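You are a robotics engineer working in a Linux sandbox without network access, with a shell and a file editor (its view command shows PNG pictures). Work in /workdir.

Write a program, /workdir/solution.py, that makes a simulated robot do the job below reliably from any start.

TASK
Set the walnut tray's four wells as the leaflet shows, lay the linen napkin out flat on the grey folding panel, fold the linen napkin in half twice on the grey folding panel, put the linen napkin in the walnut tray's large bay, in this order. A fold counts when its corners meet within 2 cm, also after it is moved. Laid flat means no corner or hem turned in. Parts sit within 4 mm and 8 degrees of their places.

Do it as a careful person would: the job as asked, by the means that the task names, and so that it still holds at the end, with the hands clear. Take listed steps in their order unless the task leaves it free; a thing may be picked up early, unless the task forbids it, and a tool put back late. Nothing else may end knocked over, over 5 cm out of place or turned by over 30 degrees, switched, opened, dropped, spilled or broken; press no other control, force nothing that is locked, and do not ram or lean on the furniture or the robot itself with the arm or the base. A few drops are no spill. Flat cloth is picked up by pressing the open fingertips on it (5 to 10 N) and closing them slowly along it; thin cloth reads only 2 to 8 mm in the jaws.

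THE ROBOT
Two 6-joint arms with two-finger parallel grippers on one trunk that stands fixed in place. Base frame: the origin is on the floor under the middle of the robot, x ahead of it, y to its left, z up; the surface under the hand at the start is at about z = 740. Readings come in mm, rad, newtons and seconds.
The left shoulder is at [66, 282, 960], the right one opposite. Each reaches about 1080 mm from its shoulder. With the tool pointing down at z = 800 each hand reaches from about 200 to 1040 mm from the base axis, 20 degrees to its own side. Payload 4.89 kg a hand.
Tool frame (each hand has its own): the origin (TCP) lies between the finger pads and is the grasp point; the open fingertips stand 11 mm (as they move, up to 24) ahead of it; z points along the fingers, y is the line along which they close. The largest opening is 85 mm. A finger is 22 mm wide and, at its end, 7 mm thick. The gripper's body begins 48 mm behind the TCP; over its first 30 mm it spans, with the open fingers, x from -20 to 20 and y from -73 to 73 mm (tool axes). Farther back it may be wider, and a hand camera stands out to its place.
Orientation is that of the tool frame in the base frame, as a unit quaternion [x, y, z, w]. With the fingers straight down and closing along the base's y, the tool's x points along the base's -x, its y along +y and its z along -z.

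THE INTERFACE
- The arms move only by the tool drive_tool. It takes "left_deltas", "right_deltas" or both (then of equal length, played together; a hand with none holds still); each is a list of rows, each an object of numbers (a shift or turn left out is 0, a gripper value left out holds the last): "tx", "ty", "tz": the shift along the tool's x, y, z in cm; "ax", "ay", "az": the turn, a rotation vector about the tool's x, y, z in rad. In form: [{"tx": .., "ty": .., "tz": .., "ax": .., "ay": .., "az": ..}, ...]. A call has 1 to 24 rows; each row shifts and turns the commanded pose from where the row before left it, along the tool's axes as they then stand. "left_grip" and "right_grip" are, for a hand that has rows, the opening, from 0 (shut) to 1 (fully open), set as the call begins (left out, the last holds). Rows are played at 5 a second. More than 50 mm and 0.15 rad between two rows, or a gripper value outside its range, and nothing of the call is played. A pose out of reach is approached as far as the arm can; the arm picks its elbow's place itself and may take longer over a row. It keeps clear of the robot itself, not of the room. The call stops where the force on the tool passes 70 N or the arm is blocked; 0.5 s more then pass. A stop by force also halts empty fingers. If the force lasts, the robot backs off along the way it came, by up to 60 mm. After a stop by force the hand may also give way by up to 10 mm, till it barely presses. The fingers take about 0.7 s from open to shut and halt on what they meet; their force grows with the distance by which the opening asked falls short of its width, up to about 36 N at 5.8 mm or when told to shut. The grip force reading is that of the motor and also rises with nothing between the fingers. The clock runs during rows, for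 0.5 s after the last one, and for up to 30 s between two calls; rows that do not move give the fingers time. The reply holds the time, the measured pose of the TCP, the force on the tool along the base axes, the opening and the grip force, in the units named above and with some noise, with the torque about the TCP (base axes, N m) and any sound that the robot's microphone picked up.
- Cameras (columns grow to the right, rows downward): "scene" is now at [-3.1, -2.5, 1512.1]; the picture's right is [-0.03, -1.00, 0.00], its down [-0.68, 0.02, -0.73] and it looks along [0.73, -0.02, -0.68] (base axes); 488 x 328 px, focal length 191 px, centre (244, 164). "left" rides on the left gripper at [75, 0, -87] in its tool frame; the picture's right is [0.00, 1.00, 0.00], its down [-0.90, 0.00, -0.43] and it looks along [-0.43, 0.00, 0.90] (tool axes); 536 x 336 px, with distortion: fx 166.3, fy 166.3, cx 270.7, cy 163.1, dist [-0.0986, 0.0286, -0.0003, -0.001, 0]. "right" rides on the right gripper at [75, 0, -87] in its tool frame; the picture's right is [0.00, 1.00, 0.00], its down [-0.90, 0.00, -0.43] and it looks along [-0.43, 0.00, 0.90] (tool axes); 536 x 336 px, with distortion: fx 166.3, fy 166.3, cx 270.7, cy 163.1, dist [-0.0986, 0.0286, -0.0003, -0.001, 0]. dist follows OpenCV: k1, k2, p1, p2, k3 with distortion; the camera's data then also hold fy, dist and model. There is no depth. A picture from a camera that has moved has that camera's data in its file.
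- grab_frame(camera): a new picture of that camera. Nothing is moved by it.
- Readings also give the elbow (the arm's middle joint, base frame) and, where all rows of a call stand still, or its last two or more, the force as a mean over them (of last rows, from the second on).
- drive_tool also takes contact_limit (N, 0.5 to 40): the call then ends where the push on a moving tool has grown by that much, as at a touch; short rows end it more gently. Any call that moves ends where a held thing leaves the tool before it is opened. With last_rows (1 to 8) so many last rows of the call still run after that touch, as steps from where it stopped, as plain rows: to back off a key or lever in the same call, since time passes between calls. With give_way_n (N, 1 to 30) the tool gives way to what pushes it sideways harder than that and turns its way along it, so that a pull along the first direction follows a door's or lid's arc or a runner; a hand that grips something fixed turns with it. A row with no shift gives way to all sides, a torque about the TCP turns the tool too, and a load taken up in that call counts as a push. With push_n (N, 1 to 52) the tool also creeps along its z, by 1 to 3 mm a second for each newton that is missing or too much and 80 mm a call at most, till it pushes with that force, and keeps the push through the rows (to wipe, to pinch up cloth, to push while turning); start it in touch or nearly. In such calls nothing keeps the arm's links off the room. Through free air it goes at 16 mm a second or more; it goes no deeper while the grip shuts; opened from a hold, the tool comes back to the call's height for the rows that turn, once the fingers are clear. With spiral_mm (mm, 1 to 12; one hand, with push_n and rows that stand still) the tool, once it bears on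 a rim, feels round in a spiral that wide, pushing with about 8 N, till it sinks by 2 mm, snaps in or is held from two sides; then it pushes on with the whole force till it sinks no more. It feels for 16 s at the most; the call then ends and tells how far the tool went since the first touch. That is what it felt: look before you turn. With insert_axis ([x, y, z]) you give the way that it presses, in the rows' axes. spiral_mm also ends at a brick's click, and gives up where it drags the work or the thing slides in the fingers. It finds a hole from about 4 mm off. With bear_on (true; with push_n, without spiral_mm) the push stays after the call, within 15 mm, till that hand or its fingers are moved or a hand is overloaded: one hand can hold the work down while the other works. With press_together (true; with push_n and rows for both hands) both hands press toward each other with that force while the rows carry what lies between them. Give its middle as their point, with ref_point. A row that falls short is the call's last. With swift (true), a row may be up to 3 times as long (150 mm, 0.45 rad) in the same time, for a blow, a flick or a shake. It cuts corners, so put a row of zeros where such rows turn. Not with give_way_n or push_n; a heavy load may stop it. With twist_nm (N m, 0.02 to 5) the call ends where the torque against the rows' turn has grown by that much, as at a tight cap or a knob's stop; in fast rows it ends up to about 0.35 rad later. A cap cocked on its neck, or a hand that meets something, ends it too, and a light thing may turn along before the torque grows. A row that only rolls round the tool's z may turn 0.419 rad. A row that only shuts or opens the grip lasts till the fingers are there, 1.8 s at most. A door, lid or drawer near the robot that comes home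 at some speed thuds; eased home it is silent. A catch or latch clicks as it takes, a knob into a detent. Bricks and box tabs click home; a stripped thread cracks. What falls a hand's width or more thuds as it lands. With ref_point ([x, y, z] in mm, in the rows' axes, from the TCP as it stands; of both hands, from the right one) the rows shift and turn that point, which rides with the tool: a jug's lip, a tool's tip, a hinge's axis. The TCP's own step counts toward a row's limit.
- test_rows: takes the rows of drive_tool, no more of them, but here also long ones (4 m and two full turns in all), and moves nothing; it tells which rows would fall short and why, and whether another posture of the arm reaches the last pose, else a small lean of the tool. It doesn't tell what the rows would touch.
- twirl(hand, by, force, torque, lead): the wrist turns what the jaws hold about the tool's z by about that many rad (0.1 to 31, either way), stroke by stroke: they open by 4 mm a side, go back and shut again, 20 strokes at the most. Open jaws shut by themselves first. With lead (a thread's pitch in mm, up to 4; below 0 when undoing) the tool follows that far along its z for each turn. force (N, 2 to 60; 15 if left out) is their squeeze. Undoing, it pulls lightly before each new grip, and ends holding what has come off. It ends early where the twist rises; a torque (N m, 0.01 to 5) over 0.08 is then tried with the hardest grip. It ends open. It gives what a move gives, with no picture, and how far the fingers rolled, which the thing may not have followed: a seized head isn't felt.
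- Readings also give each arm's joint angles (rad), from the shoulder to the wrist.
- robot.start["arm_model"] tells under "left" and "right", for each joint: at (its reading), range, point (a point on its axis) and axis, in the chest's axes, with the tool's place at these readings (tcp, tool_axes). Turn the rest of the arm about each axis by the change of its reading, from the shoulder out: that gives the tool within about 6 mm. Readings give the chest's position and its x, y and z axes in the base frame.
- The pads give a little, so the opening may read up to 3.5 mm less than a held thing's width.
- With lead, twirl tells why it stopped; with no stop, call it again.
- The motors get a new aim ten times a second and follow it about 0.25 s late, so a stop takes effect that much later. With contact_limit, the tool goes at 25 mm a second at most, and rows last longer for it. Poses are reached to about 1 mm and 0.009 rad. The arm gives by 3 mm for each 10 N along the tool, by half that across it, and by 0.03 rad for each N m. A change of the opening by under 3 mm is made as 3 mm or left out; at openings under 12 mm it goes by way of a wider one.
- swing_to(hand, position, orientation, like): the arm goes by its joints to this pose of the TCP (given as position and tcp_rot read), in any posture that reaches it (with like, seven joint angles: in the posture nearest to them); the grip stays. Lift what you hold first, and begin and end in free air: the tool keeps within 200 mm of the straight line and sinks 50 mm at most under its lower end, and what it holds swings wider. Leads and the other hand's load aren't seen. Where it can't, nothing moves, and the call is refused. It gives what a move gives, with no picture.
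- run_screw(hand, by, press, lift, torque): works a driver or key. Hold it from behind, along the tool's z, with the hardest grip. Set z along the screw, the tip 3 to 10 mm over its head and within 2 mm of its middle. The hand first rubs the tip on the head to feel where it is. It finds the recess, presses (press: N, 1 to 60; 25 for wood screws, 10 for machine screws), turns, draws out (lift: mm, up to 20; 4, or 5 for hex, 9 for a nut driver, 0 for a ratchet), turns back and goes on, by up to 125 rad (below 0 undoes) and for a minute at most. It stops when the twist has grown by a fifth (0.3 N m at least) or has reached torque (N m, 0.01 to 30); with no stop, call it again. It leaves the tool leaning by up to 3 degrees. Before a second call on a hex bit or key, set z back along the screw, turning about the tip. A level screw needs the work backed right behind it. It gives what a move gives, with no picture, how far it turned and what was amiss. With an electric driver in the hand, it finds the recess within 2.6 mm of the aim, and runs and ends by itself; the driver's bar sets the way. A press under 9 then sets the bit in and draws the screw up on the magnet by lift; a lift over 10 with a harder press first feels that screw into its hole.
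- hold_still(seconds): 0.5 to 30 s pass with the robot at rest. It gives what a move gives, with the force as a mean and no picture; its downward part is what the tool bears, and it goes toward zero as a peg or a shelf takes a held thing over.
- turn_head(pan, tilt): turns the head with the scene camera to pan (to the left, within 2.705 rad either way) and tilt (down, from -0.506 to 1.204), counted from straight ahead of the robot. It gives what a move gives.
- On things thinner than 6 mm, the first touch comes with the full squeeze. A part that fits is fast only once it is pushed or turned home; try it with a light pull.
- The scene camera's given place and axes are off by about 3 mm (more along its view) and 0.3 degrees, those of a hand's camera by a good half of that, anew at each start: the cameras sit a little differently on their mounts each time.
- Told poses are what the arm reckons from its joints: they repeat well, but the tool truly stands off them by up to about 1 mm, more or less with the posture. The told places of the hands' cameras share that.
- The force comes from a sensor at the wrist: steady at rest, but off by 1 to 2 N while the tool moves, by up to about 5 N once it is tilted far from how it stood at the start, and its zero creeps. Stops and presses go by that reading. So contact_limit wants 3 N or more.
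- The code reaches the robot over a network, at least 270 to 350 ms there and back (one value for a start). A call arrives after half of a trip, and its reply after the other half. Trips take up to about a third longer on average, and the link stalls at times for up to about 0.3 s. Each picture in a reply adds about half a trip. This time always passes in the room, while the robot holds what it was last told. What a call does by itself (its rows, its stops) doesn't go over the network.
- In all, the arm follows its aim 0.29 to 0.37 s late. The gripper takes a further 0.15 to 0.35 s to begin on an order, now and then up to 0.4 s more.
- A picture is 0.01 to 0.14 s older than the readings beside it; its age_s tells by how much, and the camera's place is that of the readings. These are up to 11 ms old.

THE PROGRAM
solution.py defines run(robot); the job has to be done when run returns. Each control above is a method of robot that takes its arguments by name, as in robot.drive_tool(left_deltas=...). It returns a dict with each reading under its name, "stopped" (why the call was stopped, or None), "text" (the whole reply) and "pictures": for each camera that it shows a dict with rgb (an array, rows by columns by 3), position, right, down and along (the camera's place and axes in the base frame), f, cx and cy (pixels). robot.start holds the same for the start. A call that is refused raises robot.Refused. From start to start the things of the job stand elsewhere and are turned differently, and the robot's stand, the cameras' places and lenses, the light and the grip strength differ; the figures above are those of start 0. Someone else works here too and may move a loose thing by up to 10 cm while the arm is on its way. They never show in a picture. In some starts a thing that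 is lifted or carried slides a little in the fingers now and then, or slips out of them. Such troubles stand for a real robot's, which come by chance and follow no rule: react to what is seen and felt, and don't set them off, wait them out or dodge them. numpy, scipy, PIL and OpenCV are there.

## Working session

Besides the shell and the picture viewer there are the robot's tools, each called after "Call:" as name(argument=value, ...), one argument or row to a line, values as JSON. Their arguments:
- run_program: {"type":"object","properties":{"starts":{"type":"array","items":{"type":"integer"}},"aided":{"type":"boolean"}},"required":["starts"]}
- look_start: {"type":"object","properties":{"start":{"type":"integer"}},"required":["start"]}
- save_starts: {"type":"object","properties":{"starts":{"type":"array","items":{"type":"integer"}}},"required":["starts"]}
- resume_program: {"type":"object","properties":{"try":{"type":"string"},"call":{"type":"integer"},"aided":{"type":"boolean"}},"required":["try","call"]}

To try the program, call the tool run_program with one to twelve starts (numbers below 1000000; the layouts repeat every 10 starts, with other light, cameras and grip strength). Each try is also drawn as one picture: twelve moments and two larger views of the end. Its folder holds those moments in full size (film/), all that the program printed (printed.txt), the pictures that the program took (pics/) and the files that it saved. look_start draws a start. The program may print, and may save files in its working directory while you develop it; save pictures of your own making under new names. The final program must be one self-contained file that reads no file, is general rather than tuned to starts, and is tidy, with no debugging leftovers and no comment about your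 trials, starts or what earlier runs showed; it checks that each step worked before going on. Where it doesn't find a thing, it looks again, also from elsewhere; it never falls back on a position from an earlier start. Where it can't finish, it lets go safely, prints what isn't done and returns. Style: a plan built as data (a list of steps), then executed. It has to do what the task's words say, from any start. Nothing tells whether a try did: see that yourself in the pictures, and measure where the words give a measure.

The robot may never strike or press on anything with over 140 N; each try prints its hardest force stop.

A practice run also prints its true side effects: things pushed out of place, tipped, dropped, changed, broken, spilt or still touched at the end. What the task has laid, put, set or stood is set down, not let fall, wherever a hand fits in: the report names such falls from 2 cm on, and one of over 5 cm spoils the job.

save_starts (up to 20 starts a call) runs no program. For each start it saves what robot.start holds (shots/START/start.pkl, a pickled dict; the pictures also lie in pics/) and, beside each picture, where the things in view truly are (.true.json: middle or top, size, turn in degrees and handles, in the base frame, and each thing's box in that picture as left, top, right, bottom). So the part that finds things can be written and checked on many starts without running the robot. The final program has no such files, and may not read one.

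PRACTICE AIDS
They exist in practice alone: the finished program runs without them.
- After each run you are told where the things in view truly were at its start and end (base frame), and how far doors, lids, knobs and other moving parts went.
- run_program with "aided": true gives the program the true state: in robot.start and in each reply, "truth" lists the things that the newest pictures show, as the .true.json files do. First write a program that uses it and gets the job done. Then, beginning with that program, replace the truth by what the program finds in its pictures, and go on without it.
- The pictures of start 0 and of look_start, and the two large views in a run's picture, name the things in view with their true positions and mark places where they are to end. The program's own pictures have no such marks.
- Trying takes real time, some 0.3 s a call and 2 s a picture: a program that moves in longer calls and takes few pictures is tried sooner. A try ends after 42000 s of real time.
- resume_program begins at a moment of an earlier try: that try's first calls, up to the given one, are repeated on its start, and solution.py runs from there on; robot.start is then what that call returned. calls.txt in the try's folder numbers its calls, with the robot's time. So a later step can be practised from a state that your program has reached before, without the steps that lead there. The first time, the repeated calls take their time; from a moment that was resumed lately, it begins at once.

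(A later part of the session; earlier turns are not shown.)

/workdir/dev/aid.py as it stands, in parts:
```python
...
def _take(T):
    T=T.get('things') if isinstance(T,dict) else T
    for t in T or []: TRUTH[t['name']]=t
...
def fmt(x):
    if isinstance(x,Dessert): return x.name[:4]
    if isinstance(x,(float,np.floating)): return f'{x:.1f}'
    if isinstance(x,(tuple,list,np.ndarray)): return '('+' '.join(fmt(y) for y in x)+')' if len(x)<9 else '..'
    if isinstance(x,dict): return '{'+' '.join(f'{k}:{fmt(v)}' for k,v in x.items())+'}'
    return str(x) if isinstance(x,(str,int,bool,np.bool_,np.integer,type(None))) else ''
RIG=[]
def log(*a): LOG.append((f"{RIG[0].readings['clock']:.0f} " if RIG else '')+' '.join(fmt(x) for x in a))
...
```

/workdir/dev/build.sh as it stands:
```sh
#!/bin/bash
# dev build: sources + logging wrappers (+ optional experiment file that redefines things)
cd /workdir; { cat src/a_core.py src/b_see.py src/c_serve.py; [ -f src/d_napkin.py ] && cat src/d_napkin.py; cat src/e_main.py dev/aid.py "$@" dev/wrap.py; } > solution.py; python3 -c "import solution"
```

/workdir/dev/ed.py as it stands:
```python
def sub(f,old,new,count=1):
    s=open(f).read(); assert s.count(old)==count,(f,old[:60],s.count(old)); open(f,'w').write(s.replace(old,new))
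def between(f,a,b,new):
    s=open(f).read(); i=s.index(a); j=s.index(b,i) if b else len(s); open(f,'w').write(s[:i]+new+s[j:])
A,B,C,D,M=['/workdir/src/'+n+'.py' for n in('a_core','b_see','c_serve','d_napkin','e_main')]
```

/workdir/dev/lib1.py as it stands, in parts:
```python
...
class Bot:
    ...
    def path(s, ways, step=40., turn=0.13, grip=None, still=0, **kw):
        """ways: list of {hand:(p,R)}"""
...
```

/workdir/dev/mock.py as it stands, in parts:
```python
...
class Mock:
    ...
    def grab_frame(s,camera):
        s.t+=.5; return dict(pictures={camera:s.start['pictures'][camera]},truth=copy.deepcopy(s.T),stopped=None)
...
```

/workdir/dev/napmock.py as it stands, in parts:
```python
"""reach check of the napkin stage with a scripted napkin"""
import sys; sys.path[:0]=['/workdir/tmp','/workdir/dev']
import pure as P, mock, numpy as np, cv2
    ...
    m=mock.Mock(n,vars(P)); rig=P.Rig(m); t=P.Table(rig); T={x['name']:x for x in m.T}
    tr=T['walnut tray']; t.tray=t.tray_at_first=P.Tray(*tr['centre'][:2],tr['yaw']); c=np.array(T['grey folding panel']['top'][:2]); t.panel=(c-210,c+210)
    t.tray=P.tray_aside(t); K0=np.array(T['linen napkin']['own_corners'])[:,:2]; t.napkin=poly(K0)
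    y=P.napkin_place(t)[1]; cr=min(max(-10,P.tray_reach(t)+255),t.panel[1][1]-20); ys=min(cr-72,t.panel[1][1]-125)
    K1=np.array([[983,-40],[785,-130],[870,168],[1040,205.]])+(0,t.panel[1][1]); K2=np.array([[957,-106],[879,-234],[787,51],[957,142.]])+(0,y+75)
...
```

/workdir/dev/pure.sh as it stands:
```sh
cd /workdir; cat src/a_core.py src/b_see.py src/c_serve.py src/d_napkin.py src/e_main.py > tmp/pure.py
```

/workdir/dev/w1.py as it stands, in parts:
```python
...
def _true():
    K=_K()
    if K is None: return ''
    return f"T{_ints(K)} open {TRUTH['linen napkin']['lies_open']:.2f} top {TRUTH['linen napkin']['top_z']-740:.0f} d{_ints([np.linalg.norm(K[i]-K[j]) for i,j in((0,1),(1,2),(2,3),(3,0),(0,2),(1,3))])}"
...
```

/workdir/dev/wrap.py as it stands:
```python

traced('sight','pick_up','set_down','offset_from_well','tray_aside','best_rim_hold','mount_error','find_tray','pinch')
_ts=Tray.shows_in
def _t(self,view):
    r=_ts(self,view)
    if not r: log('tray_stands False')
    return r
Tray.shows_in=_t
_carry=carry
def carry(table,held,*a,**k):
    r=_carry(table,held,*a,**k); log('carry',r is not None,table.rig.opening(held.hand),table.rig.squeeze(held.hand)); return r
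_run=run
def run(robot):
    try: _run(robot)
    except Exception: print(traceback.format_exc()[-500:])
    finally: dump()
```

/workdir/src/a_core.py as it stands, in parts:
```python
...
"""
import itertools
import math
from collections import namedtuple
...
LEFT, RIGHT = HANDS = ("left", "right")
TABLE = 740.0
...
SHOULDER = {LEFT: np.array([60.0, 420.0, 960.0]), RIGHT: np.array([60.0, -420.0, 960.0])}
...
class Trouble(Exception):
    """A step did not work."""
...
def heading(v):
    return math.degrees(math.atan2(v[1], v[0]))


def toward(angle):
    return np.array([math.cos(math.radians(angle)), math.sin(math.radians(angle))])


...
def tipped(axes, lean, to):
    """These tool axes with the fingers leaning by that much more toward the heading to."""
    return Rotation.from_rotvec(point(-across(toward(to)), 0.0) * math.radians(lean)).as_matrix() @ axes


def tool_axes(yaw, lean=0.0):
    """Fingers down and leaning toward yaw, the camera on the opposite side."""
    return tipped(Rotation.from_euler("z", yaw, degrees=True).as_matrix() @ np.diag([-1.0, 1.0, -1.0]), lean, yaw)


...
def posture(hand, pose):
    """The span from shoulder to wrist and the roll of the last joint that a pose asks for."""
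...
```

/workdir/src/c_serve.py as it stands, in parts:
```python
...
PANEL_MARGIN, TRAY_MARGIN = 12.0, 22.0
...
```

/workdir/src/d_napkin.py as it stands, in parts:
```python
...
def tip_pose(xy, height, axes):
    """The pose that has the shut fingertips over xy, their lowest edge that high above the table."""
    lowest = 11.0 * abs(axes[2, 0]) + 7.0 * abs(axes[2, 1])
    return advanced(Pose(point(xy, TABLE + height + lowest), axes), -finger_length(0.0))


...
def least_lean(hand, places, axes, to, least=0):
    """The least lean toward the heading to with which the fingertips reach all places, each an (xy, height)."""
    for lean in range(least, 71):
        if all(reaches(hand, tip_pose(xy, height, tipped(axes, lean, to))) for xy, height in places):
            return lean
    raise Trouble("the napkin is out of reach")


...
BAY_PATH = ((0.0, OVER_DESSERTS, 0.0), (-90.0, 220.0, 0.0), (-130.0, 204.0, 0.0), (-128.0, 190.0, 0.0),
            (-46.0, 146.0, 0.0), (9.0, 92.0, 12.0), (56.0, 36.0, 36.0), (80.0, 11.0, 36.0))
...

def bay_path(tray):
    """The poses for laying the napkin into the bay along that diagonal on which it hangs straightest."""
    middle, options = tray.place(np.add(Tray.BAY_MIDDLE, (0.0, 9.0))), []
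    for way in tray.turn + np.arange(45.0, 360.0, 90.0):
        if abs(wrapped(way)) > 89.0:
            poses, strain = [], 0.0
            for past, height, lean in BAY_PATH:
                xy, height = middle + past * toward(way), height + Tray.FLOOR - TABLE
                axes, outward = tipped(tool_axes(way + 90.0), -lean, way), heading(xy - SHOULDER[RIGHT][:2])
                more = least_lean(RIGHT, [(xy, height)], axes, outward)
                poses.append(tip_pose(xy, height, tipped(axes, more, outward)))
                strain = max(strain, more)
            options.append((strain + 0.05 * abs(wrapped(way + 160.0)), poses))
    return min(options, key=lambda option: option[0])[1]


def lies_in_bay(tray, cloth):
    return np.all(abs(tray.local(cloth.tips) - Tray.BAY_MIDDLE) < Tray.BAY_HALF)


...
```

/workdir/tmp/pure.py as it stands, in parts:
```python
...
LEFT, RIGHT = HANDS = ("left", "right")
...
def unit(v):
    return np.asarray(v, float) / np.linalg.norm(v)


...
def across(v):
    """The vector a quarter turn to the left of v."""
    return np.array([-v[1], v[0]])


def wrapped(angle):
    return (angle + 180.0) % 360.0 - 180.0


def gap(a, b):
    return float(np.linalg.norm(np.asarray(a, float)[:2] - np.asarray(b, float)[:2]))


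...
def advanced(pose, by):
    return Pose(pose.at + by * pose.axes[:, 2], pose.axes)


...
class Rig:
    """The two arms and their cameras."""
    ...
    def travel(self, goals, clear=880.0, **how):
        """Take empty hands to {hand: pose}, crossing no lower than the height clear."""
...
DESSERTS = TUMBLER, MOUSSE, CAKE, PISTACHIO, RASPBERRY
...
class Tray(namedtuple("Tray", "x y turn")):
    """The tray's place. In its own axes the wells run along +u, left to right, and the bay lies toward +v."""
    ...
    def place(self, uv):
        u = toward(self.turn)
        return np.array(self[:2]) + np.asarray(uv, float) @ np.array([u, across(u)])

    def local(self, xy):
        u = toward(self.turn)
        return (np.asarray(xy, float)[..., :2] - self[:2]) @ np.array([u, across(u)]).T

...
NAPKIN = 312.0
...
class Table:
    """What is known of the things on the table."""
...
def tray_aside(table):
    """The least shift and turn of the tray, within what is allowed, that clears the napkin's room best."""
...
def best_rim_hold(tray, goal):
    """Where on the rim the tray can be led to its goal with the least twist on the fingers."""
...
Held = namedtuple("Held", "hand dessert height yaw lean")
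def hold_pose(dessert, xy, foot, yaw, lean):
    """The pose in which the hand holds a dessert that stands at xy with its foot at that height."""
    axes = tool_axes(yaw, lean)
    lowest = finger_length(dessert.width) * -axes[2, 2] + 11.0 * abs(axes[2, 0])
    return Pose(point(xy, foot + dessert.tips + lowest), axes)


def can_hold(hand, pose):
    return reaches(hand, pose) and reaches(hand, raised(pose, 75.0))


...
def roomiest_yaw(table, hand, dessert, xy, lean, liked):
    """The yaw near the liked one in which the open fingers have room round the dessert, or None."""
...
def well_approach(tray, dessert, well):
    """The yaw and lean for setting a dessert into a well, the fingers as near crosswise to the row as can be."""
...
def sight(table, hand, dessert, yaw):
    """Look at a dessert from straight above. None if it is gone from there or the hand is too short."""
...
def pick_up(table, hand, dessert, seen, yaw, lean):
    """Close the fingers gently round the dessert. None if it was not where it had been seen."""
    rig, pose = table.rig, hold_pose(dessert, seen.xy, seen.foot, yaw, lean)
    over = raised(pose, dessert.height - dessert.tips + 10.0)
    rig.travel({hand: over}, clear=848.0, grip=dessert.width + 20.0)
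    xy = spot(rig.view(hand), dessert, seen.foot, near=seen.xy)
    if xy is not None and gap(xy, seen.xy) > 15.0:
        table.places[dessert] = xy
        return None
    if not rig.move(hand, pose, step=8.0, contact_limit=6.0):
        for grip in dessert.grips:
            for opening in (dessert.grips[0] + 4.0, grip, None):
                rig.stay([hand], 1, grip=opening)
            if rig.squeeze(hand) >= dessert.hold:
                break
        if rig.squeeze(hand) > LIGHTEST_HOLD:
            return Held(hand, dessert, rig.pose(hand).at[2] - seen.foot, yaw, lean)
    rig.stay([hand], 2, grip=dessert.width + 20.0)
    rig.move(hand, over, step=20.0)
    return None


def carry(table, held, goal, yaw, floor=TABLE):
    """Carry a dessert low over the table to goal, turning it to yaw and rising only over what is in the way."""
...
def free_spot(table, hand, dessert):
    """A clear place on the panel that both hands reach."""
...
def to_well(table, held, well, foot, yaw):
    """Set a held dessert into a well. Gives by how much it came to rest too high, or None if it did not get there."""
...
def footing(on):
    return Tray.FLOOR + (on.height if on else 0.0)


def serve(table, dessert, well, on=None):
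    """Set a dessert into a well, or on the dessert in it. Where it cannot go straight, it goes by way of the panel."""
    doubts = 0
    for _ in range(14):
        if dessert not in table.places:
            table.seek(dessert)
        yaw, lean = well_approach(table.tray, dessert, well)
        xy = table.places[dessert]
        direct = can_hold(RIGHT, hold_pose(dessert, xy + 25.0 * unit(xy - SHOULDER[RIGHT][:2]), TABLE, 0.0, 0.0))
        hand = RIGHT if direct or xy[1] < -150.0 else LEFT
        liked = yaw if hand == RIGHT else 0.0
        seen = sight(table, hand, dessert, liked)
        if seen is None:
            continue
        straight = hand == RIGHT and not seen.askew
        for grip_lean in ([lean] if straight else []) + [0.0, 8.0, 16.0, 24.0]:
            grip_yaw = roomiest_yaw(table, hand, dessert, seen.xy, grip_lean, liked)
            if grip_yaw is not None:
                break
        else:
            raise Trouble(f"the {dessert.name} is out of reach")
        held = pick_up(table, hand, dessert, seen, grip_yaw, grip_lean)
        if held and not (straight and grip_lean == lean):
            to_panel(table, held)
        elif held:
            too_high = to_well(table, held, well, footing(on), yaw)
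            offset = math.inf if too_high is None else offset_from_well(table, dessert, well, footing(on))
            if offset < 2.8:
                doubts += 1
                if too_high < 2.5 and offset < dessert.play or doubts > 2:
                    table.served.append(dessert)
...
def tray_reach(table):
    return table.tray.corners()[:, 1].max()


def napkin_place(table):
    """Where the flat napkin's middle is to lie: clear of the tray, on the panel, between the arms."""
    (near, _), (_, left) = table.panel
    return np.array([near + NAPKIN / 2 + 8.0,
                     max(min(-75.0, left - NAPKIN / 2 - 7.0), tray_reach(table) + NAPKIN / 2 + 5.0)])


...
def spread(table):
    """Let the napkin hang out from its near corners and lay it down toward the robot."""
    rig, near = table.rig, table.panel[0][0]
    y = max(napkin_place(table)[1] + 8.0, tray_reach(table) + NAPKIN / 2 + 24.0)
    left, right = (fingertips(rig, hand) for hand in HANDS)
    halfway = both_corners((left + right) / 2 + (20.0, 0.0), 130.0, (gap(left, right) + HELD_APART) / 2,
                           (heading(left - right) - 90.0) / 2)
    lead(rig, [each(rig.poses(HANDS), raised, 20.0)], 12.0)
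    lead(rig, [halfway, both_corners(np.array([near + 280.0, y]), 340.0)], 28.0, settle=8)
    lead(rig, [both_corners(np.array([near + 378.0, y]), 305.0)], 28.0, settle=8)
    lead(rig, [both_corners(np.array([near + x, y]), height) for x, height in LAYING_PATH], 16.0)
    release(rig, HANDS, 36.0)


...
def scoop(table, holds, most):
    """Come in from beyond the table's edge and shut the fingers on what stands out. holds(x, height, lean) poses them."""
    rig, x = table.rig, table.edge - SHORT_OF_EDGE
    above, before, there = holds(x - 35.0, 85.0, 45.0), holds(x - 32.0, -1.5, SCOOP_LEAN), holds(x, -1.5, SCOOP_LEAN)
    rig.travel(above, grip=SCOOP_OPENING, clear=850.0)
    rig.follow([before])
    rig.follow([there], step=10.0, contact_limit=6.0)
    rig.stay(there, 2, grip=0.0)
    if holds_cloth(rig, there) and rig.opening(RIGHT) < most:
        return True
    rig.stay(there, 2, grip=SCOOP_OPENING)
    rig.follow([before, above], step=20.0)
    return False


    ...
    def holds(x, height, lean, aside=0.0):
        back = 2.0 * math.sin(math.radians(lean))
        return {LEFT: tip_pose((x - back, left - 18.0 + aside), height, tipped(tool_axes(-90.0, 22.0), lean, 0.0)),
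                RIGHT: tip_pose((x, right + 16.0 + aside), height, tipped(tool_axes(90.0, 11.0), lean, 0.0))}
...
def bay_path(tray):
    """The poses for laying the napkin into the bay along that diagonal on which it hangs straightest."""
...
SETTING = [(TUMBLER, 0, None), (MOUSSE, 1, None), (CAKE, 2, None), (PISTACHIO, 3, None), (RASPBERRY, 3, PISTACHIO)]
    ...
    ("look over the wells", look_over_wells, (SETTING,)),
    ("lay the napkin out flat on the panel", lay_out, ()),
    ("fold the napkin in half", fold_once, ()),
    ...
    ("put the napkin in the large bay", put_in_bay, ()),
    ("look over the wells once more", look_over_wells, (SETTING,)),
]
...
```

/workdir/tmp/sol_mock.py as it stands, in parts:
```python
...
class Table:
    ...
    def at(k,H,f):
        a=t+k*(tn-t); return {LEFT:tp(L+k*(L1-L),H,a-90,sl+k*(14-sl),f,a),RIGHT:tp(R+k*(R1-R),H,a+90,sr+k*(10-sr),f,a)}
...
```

```bash
cd /workdir && cat > tmp/e2.py <<'E'
import sys; sys.path.insert(0,'/workdir/dev')
from ed import *
sub(C,'''    """Close the fingers gently round the dessert. None if it was not where it had been seen."""
''','''    """Close the fingers gently round the dessert. None if it is missed, or if a last look shows it elsewhere."""
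''')
sub(C,'''    doubts = 0
''','''    doubts, seen = 0, None
''')
sub(C,'''        seen = sight(table, hand, dessert, liked)
''','''        before, seen = seen, sight(table, hand, dessert, liked)
''')
sub(C,'''        held = pick_up(table, hand, dessert, seen, grip_yaw, grip_lean)
''','''        held = pick_up(table, hand, dessert, seen, grip_yaw, grip_lean, before and gap(before.xy, seen.xy) < 4.0)
''')
sub(D,'''    return np.array([near + NAPKIN / 2 + 8.0,
                     max(min(-75.0, left - NAPKIN / 2 - 7.0), table.tray_reach() + NAPKIN / 2 + 5.0)])
''','''    y = min(max(-75.0, table.tray_reach() + TRAY_MARGIN + NAPKIN / 2), left - PANEL_MARGIN - NAPKIN / 2)
    return np.array([near + NAPKIN / 2 + 8.0, y])
''')
sub(D,'''    rig, near = table.rig, table.panel[0][0]
    y = max(napkin_place(table)[1] + 8.0, table.tray_reach() + NAPKIN / 2 + 24.0)
''','''    rig, near, y = table.rig, table.panel[0][0], napkin_place(table)[1] + 8.0
''')
sub(D,'''    """Come in from beyond the table's edge and shut the fingers on what stands out. holds(x, height, lean) poses them."""
''','''    """Come in from beyond the table's edge and shut the fingers on what stands out.

    holds(x, height, lean) gives the hands' poses; most is the widest opening that a clean hold reads.
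    """
''')
sub(M,'''    ("lay the napkin out flat''','''    ("see that the panel is still clear", make_room, ()),
    ("lay the napkin out flat''')
sub(M,'''    ("look over the wells once more"''','''    ("put the tray back", put_tray_back, ()),
    ("look over the wells once more"''')
sub('/workdir/dev/napmock.py','t.tray=t.tray_at_first=','t.tray=')
sub('/workdir/dev/napmock.py','t.tray=P.tray_aside(t);','t.tray=t.tray._replace(y=t.tray.y-max(0,346-t.panel[1][1]+t.tray_reach()));')
sub('/workdir/dev/wrap.py',"'tray_aside','best_rim_hold'","'best_rim_hold','slide_tray'")
s=open('/workdir/dev/napmock.py').read().replace('P.tray_reach(t)','t.tray_reach()'); open('/workdir/dev/napmock.py','w').write(s)
E
python3 tmp/e2.py; dev/pure.sh; python3 dev/names.py; python3 dev/napmock.py
cat > dev/t45.py <<'E'
"""reach of wells, bay and rim over many tray places"""
import sys; sys.path[:0]=['/workdir/tmp','/workdir/dev']
from pure import *
import pure as P
class C: pass
def check(tray,left,verbose=False):
    t=Table(None); t.panel=(np.array([620.,left-420]),np.array([1040.,left])); t.tray=tray; out=[]; bad=[]
    lack=346-left+t.tray_reach()
    def desc(p): 
        tip=advanced(p,24).at; return f'{t.tray.local(tip).round()} lean {np.degrees(np.arccos(-p.axes[2,2])):.0f} lever {tip[0]-t.tray.x:.0f}'
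    if lack>8:
        try: out.append(f'aside {lack:.0f} '+desc(best_rim_hold(t,np.array([0,-lack]))))
        except Trouble: bad.append('rim1')
        t.tray=tray._replace(y=tray.y-lack)
    for d,w,on in SETTING:
        try: y,l=well_approach(t.tray,d,w); out.append(f'{wrapped(2*(y-tray.turn))/2:.0f}/{l}')
        except Trouble: bad.append(f'well{w}')
        t.places[d]=t.tray.place(Tray.WELLS[w]); t.served.append(d)
    try: bp=bay_path(t.tray); out.append(f'bay lean {np.degrees(np.arccos(-bp[2].axes[2,2])):.0f} x {max(p.at[0] for p in bp):.0f}')
    except Trouble: bad.append('bay')
    c=C(); q=np.linspace(-80,80,160); c.outline=t.tray.place(np.concatenate([np.c_[q,q*0+s] for s in(-80,80)]+[np.c_[q*0+s,q] for s in(-80,80)])+(0,42)); t.napkin=c
    if lack>42:
        try: out.append('back '+desc(best_rim_hold(t,np.array([0,lack]))))
        except Trouble: bad.append('rim2')
    if verbose or bad: print(np.round(tray),left,*out,bad or '')
    return bad
for tr,l in [((813,-428,92),110),((845,-442,-48),10),((865,-447,147),10),((771,-373,-165),110),((830,-428,103),110),((811,-617,164),10),((845,-435,-95),10),((810,-435,-41),10),((817,-459,108),160),((840,-485,113),160)]: check(Tray(*map(float,tr)),l,True)
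rng=np.random.default_rng(0); print('random')
print(sum(bool(check(Tray(rng.uniform(750,880),l-420-rng.uniform(20,210),rng.uniform(-180,180)),l)) for l in rng.choice([10,110,160],150)))
E
python3 dev/t45.py
```

```text
unused ['run'] ['run']
table missing set()
rig missing set()
long []
L 0 tray [ 814. -429.   92.] corner [ 963. -296.] y -75 crease -10 left 110.0
    lay_out 98 r2 l25 r15 l42 r31 l39 r28 l17 r8 l6    fold_once 131 l10 r17  !!reach call 84 left [788.  -2. 838.] [814. -77.]
    fold_again 205    put_in_bay 286    go -133 rel 135 start lean 0
L 1 tray [ 846. -534.  -48.] corner [ 875. -336.] y -158 crease -10 left 10.0
    lay_out 98 l3 l4 l33 r12 l55 r27 l51 r24 l25 r4 l8 l14    fold_once 129 l10 r17  !!reach call 83 left [788.  -2. 838.] [814. -77.]
    fold_again 204    put_in_bay 285 r11 r18 r17 r11 r18 r17    go -93 rel -45 start lean 0
L 2 tray [ 864. -535.  147.] corner [ 841. -336.] y -158 crease -10 left 10.0
    lay_out 98 l3 l4 l33 r12 l55 r27 l51 r24 l25 r4 l8 l14    fold_once 129 l10 r17  !!reach call 83 left [788.  -2. 838.] [814. -77.]
    fold_again 204    put_in_bay 288 r4 r10 r9 r4 r10 r9    go 102 rel -45 start lean 0
L 3 tray [ 772. -418. -165.] corner [ 856. -236.] y -58 crease 19 left 110.0
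    lay_out 97 r2 l23 r16 l40 r32 l37 r29 l15 r8 l4    fold_once 129 l10 r18  !!reach call 84 left [788.  27. 880.] [812. -79.]
    fold_again 203    put_in_bay 283    go -120 rel 45 start lean 0
L 4 tray [ 831. -428.  103.] corner [ 952. -269.] y -75 crease -10 left 110.0
    lay_out 99 r2 l25 r15 l42 r31 l39 r28 l17 r8 l6    fold_once 131 l10 r17  !!reach call 84 left [788.  -2. 838.] [814. -77.]
    fold_again 205    put_in_bay 286    go -122 rel 135 start lean 0
L 5 tray [ 811. -616.  164.] corner [ 730. -433.] y -158 crease -10 left 10.0
    lay_out 98 l3 l10 l4 l33 r12 l55 r27 l51 r24 l25 r4 l8 l14    fold_once 129 l10 r17  !!reach call 83 left [788.  -2. 838.] [814. -77.]
    fold_again 204    put_in_bay 287 r1 r2 r1 r1 r2 r1    go -151 rel 45 start lean 1
L 6 tray [ 848. -477.  -95.] corner [ 706. -336.] y -158 crease -10 left 10.0
    lay_out 98 l7 l12 l4 l33 r12 l55 r27 l51 r24 l25 r4 l8 l14    fold_once 129 l10 r17  !!reach call 83 left [788.  -2. 838.] [814. -77.]
    fold_again 204    put_in_bay 285 r9 r14 r13 r9 r14 r13 r9 r14 r13 r9 r14 r13    go -139 rel -44 start lean 14
L 7 tray [ 810. -536.  -41.] corner [ 814. -336.] y -158 crease -10 left 10.0
    lay_out 98 l3 l6 l4 l33 r12 l55 r27 l51 r24 l25 r4 l8 l14    fold_once 129 l10 r17  !!reach call 83 left [788.  -2. 838.] [814. -77.]
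    fold_again 203  TROUBLE put_in_bay the napkin is out of reach
    put_in_bay 263 r6[ 813. -428.   92.] 110 0/0 0/0 0/0 0/0 0/0 bay lean 0 x 855 
[ 845. -442.  -48.] 10 aside 92 [-123.  100.] lean 0 lever -8 0/0 0/0 0/0 0/0 0/0 bay lean 0 x 887 back [-123.  100.] lean 0 lever -8 
[ 865. -447.  147.] 10 aside 88 [-100.  149.] lean 0 lever 3 0/16 0/0 0/0 0/0 0/0 bay lean 0 x 866 back [-100.  149.] lean 0 lever 3 
[ 771. -373. -165.] 110 aside 45 [ 50. 149.] lean 0 lever -10 0/0 0/0 0/0 0/0 0/0 bay lean 0 x 848 back [100. 149.] lean 0 lever -58 
[ 830. -428.  103.] 110 0/12 0/0 0/0 0/0 0/0 bay lean 0 x 853 
[ 811. -617.  164.] 10 0/0 0/0 0/0 0/0 0/0 bay lean 1 x 911 
[ 845. -435.  -95.] 10 aside 42 [-123.    0.] lean nan lever 11 0/0 0/0 0/0 0/0 0/0 bay lean 14 x 986 
[ 810. -435.  -41.] 10 aside 101 [-123.  125.] lean 0 lever -11 0/0 0/0 0/0 0/0 0/0 back [-123.  125.] lean 0 lever -11 ['bay']
[ 817. -459.  108.] 160 0/8 0/0 0/0 0/0 0/0 bay lean 0 x 831 
[ 840. -485.  113.] 160 15/12 0/4 0/0 0/0 0/0 bay lean 0 x 845 
random
[ 865. -373. -135.] 110 aside 63 [123. 125.] lean 0 lever 1 0/0 0/0 0/0 0/0 0/0 back [123. 125.] lean 0 lever 1 ['bay']
[ 804. -585.   46.] 10 0/0 0/0 0/0 0/8 0/8 ['bay']
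[ 827. -441. -128.] 160 0/0 0/0 0/0 0/0 0/0 ['bay']
[ 758. -352.  -25.] 160 aside 28 [-75. 149.] lean 0 lever -4 0/0 0/0 0/0 0/0 0/0 ['bay']
[ 864. -434.   60.] 160 0/0 0/4 0/16 -15/20 -15/20 ['bay']
[ 862. -377. -129.] 110 aside 56 [123. 100.] lean 0 lever -0 0/0 0/0 0/0 0/0 0/0 back [123. 100.] lean 0 lever -0 ['bay']
[ 844. -347.  -38.] 110 aside 89 [-100.  149.] lean 0 lever 12 0/0 0/0 0/0 0/0 0/0 back [-100.  149.] lean 0 lever 12 ['bay']
[ 864. -420.  149.] 110 aside 14 [-100.  149.] lean 0 lever 8 0/16 0/0 0/0 0/0 0/0 ['bay']
[ 850. -604. -134.] 10 0/0 0/0 0/0 0/0 0/0 ['bay']
[ 832. -374. -121.] 160 0/0 0/0 0/0 0/0 0/0 ['bay']
[ 847. -592. -130.] 10 0/0 0/0 0/0 0/0 0/0 ['bay']
[ 824. -448.  -39.] 10 aside 88 [-100.  149.] lean 0 lever 16 0/0 0/0 0/0 0/0 0/0 back [-100.  149.] lean 0 lever 16 ['bay']
[ 760. -420.  -26.] 110 aside 10 [-75. 149.] lean 0 lever -3 0/0 0/0 0/0 0/0 0/0 ['bay']
[ 805. -441. -136.] 110 0/0 0/0 0/0 0/0 0/0 ['bay']
[ 796. -362.  -39.] 110 aside 74 [-100.  149.] lean nan lever 16 0/0 0/0 0/0 0/0 0/0 back [-100.  149.] lean nan lever 16 ['bay']
[ 753. -361.  138.] 110 aside 75 [-123.  125.] lean 0 lever 8 0/0 0/0 0/0 0/0 0/0 back [-123.  125.] lean 0 lever 8 ['bay']
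[ 764. -416.  -38.] 110 aside 20 [-100.  149.] lean 0 lever 13 0/0 0/0 0/0 0/0 0/0 ['bay']
[ 780. -422.   52.] 160 0/0 0/0 0/0 0/0 0/0 ['bay']
[ 861. -586.  -39.] 10 0/0 0/0 0/0 0/0 0/0 ['bay']
[ 811. -437.   65.] 160 0/0 0/0 0/0 0/0 0/0 ['bay']
[ 802. -318.  158.] 160 aside 59 [-50. 149.] lean 0 lever -10 0/0 0/0 0/0 0/0 0/0 back [-100.  149.] lean 0 lever 36 ['bay']
[ 775. -465.   62.] 160 0/0 0/0 0/0 0/0 0/0 ['bay']
[ 812. -329. -124.] 160 aside 49 [123.  75.] lean 0 lever -6 0/0 0/0 0/0 0/0 0/0 back [123.  75.] lean 0 lever -6 ['bay']
[ 872. -404. -121.] 110 aside 21 [123.  75.] lean 0 lever 2 0/0 0/0 0/0 0/0 0/0 ['bay']
[ 823. -404.   45.] 110 aside 32 [123. 125.] lean 0 lever -0 0/0 0/0 0/0 0/8 0/8 ['bay']
[ 752. -372. -114.] 160 0/0 0/0 0/0 0/0 0/0 ['bay']
[ 769. -333.  -24.] 110 aside 96 [-75. 149.] lean 0 lever -8 0/0 0/0 0/0 0/0 0/0 back [-100.  149.] lean 0 lever -31 ['bay']
27Traceback (most recent call last):
  File "/workdir/dev/napmock.py", line 30, in <module>
    bp=P.bay_path(t.tray); print('    go',round(P.wrapped(P.heading(bp[-1].at-bp[1].at))), 'rel',round(P.wrapped(P.heading(bp[-1].at-bp[1].at)-t.tray.turn)),'start lean',round(np.degrees(np.arccos(-bp[2].axes[2,2]))))
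  File "/workdir/tmp/pure.py", line 1469, in bay_path
    more = least_lean(RIGHT, [(xy, height)], axes, outward)
  File "/workdir/dev/napmock.py", line 23, in least
    r=ll(*a); leans.append(f'{a[0][0]}{r}'); return r
  File "/workdir/tmp/pure.py", line 1076, in least_lean
    raise Trouble("the napkin is out of reach")
pure.Trouble: the napkin is out of reach
/workdir/dev/t45.py:10: RuntimeWarning: invalid value encountered in arccos
  tip=advanced(p,24).at; return f'{t.tray.local(tip).round()} lean {np.degrees(np.arccos(-p.axes[2,2])):.0f} lever {tip[0]-t.tray.x:.0f}'
/workdir/dev/t45.py:19: RuntimeWarning: invalid value encountered in arccos
  try: bp=bay_path(t.tray); out.append(f'bay lean {np.degrees(np.arccos(-bp[2].axes[2,2])):.0f} x {max(p.at[0] for p in bp):.0f}')
```

```bash
cd /workdir && cat > tmp/e3.py <<'E'
import sys; sys.path.insert(0,'/workdir/dev')
from ed import *
between(D,'def bay_path(','def lies_in_bay(','''def along_diagonal(tray, way):
    """The poses for laying the napkin into the bay toward the heading way, and how far they lean just to reach."""
    middle, poses, leans = tray.place(np.add(Tray.BAY_MIDDLE, (0.0, 9.0))), [], []
    for past, height, lean in BAY_PATH:
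        xy, height = middle + past * toward(way), height + Tray.FLOOR - TABLE
        axes, outward = tipped(tool_axes(way + 90.0), -lean, way), heading(xy - SHOULDER[RIGHT][:2])
        leans.append(least_lean(RIGHT, [(xy, height)], axes, outward))
        poses.append(tip_pose(xy, height, tipped(axes, leans[-1], outward)))
    return poses, max(leans)


def bay_path(tray):
    """The poses for laying the napkin into the bay along that diagonal on which it hangs straightest."""
    options = []
    for way in tray.turn + np.arange(45.0, 360.0, 90.0):
        with contextlib.suppress(Trouble):
            poses, lean = along_diagonal(tray, way)
            options.append((lean + 0.05 * abs(wrapped(way + 160.0)), poses))
    if not options:
        raise Trouble("the bay is out of reach")
    return min(options, key=lambda option: option[0])[1]


''')
sub(A,'import itertools\n','import contextlib\nimport itertools\n')
sub('/workdir/dev/t45.py',"out.append(f'bay lean","LE.append(np.degrees(np.arccos(min(1,-bp[2].axes[2,2])))); WAY.append(heading(bp[-1].at-bp[1].at)); XM.append(max(p.at[0] for p in bp)); out.append(f'way {WAY[-1]:.0f} rel {wrapped(WAY[-1]-tray.turn):.0f} roll {max(abs(posture(RIGHT,p)[1]) for p in bp):.0f} lean")
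sub('/workdir/dev/t45.py',"class C: pass","class C: pass\nLE=[]; WAY=[]; XM=[]")
open('/workdir/dev/t45.py','a').write("print('lean',np.percentile(LE,[50,75,90,100]).round(),'x',np.percentile(XM,[50,90,100]).round(),np.histogram(WAY,np.arange(-180,181,30))[0])\n")
E
python3 tmp/e3.py; dev/pure.sh; python3 dev/names.py; python3 dev/napmock.py 1 2 7 8 9; python3 dev/t45.py 2>/dev/null
```

```text
unused ['run'] ['run']
table missing set()
rig missing set()
long []
L 1 tray [ 846. -534.  -48.] corner [ 875. -336.] y -158 crease -10 left 10.0
    lay_out 98 l3 l4 l33 r12 l55 r27 l51 r24 l25 r4 l8 l14    fold_once 129 l10 r17  !!reach call 83 left [788.  -2. 838.] [814. -77.]
    fold_again 204    put_in_bay 285 r32 r36 r11 r18 r17 r32 r36 r11 r18 r17    go -93 rel -45 start lean 0
L 2 tray [ 864. -535.  147.] corner [ 841. -336.] y -158 crease -10 left 10.0
    lay_out 98 l3 l4 l33 r12 l55 r27 l51 r24 l25 r4 l8 l14    fold_once 129 l10 r17  !!reach call 83 left [788.  -2. 838.] [814. -77.]
    fold_again 204    put_in_bay 288 r4 r10 r9 r2 r5 r23 r27 r4 r10 r9 r2 r5 r23 r27    go 102 rel -45 start lean 0
L 7 tray [ 810. -536.  -41.] corner [ 814. -336.] y -158 crease -10 left 10.0
    lay_out 98 l3 l6 l4 l33 r12 l55 r27 l51 r24 l25 r4 l8 l14    fold_once 129 l10 r17  !!reach call 83 left [788.  -2. 838.] [814. -77.]
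    fold_again 203    put_in_bay 284 r23 r28 r6 r3 r10 r9 r23 r28 r6 r3 r10 r9    go -86 rel -45 start lean 0
L 8 tray [ 816. -458.  109.] corner [ 920. -287.] y -75 crease -10 left 160.0
    lay_out 98 r8 l25 r15 l42 r31 l39 r28 l17 r8 l6    fold_once 131 l10 r17  !!reach call 84 left [788.  -2. 838.] [814. -77.]
    fold_again 205    put_in_bay 286 r7 r11 r7 r11    go -116 rel 135 start lean 0
L 9 tray [ 842. -484.  113.] corner [ 934. -306.] y -75 crease -10 left 160.0
    lay_out 99 l2 r8 l25 r15 l42 r31 l39 r28 l17 r8 l6    fold_once 131 l10 r17  !!reach call 84 left [788.  -2. 838.] [814. -77.]
    fold_again 205    put_in_bay 286 r1 r14 r19 r1 r14 r19    go -112 rel 135 start lean 0
[ 813. -428.   92.] 110 0/0 0/0 0/0 0/0 0/0 way -133 rel 135 roll 39 lean 0 x 855 
[ 845. -442.  -48.] 10 aside 92 [-123.  100.] lean 0 lever -8 0/0 0/0 0/0 0/0 0/0 way -93 rel -45 roll 33 lean 0 x 887 back [-123.  100.] lean 0 lever -8 
[ 865. -447.  147.] 10 aside 88 [-100.  149.] lean 0 lever 3 0/16 0/0 0/0 0/0 0/0 way 102 rel -45 roll 160 lean 0 x 866 back [-100.  149.] lean 0 lever 3 
[ 771. -373. -165.] 110 aside 45 [ 50. 149.] lean 0 lever -10 0/0 0/0 0/0 0/0 0/0 way -120 rel 45 roll 25 lean 0 x 848 back [100. 149.] lean 0 lever -58 
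[ 830. -428.  103.] 110 0/12 0/0 0/0 0/0 0/0 way -122 rel 135 roll 29 lean 0 x 853 
[ 811. -617.  164.] 10 0/0 0/0 0/0 0/0 0/0 way -151 rel 45 roll 40 lean 1 x 911 
[ 845. -435.  -95.] 10 aside 42 [-123.    0.] lean nan lever 11 0/0 0/0 0/0 0/0 0/0 way -139 rel -44 roll 43 lean 14 x 986 
[ 810. -435.  -41.] 10 aside 101 [-123.  125.] lean 0 lever -11 0/0 0/0 0/0 0/0 0/0 way -86 rel -45 roll 40 lean 0 x 847 back [-123.  125.] lean 0 lever -11 
[ 817. -459.  108.] 160 0/8 0/0 0/0 0/0 0/0 way -117 rel 135 roll 22 lean 0 x 831 
[ 840. -485.  113.] 160 15/12 0/4 0/0 0/0 0/0 way -112 rel 135 roll 17 lean 0 x 845 
random
0
lean [ 0.  1.  7. 17.] x [896. 947. 999.] [24 54 36 14  0  0  0  0  0  8  7 17]
```

```bash
cd /workdir
cat >> dev/w1.py <<'E'
_st=slide_tray
def slide_tray(table,shift):
    def rel():
        if not TRUTH: return ''
        _take(RIG[0].robot.grab_frame(camera='scene').get('truth')); t=TRUTH['walnut tray']; T=Tray(*t['centre'][:2],t['yaw'])
        return fmt(T)+' '+' '.join(fmt(T.local(TRUTH[d.name]['centre'])-Tray.WELLS[w]) for d,w,_ in SETTING if d in table.served)+' '+_true()
    log('before slide',shift,rel()); _st(table,shift); log('after slide',table.tray_slid_by,rel())
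E
dev/build.sh dev/w1.py && python3 dev/mock.py 1 3 && cat > tmp/c1.py <<'E'
import sys,time; sys.path[:0]=['/workdir/tmp','/workdir/dev']
import pure as P, mock, numpy as np
from pure import *
for n in range(10):
    m=mock.Mock(n,vars(P)); rig=Rig(m); t=Table(rig); T={x['name']:x for x in m.T}
    tr=T['walnut tray']; t.tray=Tray(*tr['centre'][:2],tr['yaw']); c=np.array(T['grey folding panel']['top'][:2]); t.panel=(c-210,c+210)
    t.tray=t.tray._replace(y=t.tray.y-max(0,346-t.panel[1][1]+t.tray_reach()))
    t.places={d:np.array(T[d.name]['centre'][:2]) for d in DESSERTS}; out=[]
    mv=rig.move
    def move(hand,*poses,**k):
        if len(poses)>2:
            A=np.array([p.at for p in poses]); w=unit(A[-1,:2]-A[0,:2]); dev=(A[:,:2]-A[0,:2])@across(w)
            out.append(f'{hand[0]}{dev[np.argmax(abs(dev))]:.0f}/{A[:,2].max()-740-H:.0f}')
        return mv(hand,*poses,**k)
    rig.move=move; t0=time.time()
    for d,w,on in SETTING:
        yaw,lean=well_approach(t.tray,d,w); xy=t.places[d]
        if not can_hold(RIGHT, hold_pose(d, xy + 25.0 * unit(xy - SHOULDER[RIGHT][:2]), TABLE, 0.0, 0.0)):
            p=hold_pose(d,xy,745,0,0); H=p.at[2]-745; rig.travel({LEFT:p}); carry(t,Held(LEFT,d,H,0,0),free_spot(t,LEFT,d),0)
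        xy=t.places[d]; gy=roomiest_yaw(t,RIGHT,d,xy,lean,yaw)
        if gy is None: xy=t.places[d]=free_spot(t,RIGHT,d); gy=roomiest_yaw(t,RIGHT,d,xy,lean,yaw)
        p=hold_pose(d,xy,740,gy,lean); H=p.at[2]-740; rig.travel({RIGHT:p}); Tray.shows_in=lambda s,v:True
        to_well(t,Held(RIGHT,d,H,gy,lean),w,footing(on),yaw); t.served.append(d); out.append('|')
    print(n,round(time.time()-t0,1),*out)
E
python3 tmp/c1.py
```

```text
1 calls 36 t 79
3 calls 43 t 118
0 0.5 l-72/17 r-0/37 r-0/37 | l0/17 r21/37 r-0/37 | l-0/17 r-0/37 r-0/37 | l-0/17 r-0/37 r-0/37 | l0/17 r-0/50 r-0/50 |
1 0.5 l37/17 r0/37 r-0/37 | r-0/37 r0/37 | r-36/37 r0/37 | r0/37 r0/37 | l-0/17 r-0/50 r0/50 |
2 0.4 l38/50 r111/37 r-0/37 | r0/37 r-0/37 | r-29/37 r-0/37 | r0/37 r0/37 | l0/17 r0/50 r0/50 |
3 0.4 r0/37 r-0/37 | l45/17 r-0/37 r0/37 | l-53/17 r-10/37 r-0/37 | l0/17 r-12/37 r-0/37 | l-0/17 r-0/50 r-0/50 |
4 0.5 l-54/68 r24/37 r0/37 | r-0/37 r-0/37 | l0/17 r0/37 r0/37 | r-0/37 r-0/37 | l0/17 r0/50 r-0/50 |
5 0.5 l61/17 r-0/37 r0/37 | r-0/37 r0/37 | l0/17 r0/37 r0/37 | l0/17 r0/37 r0/37 | r-0/50 r0/50 |
6 0.5 r134/50 r-0/37 | r-39/37 r-0/37 | l0/17 r-53/37 r0/37 | r-88/37 r0/37 | l0/17 r-89/50 r0/50 |
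7 0.5 l116/68 r-44/37 r-0/37 | r0/37 r0/37 | r-94/37 r-0/37 | r0/37 r0/37 | l-0/17 r-115/50 r0/50 |
8 0.5 l0/17 r0/37 r0/37 | r-0/37 r0/37 | l76/17 r0/37 r0/37 | l-0/17 r0/37 r0/37 | l0/17 r0/50 r0/50 |
9 0.5 l0/50 r0/37 r-0/37 | l46/17 r0/37 r-0/37 | l68/50 r0/37 r-0/37 | l0/17 r-0/37 r0/37 | r0/50 r0/50 |
```

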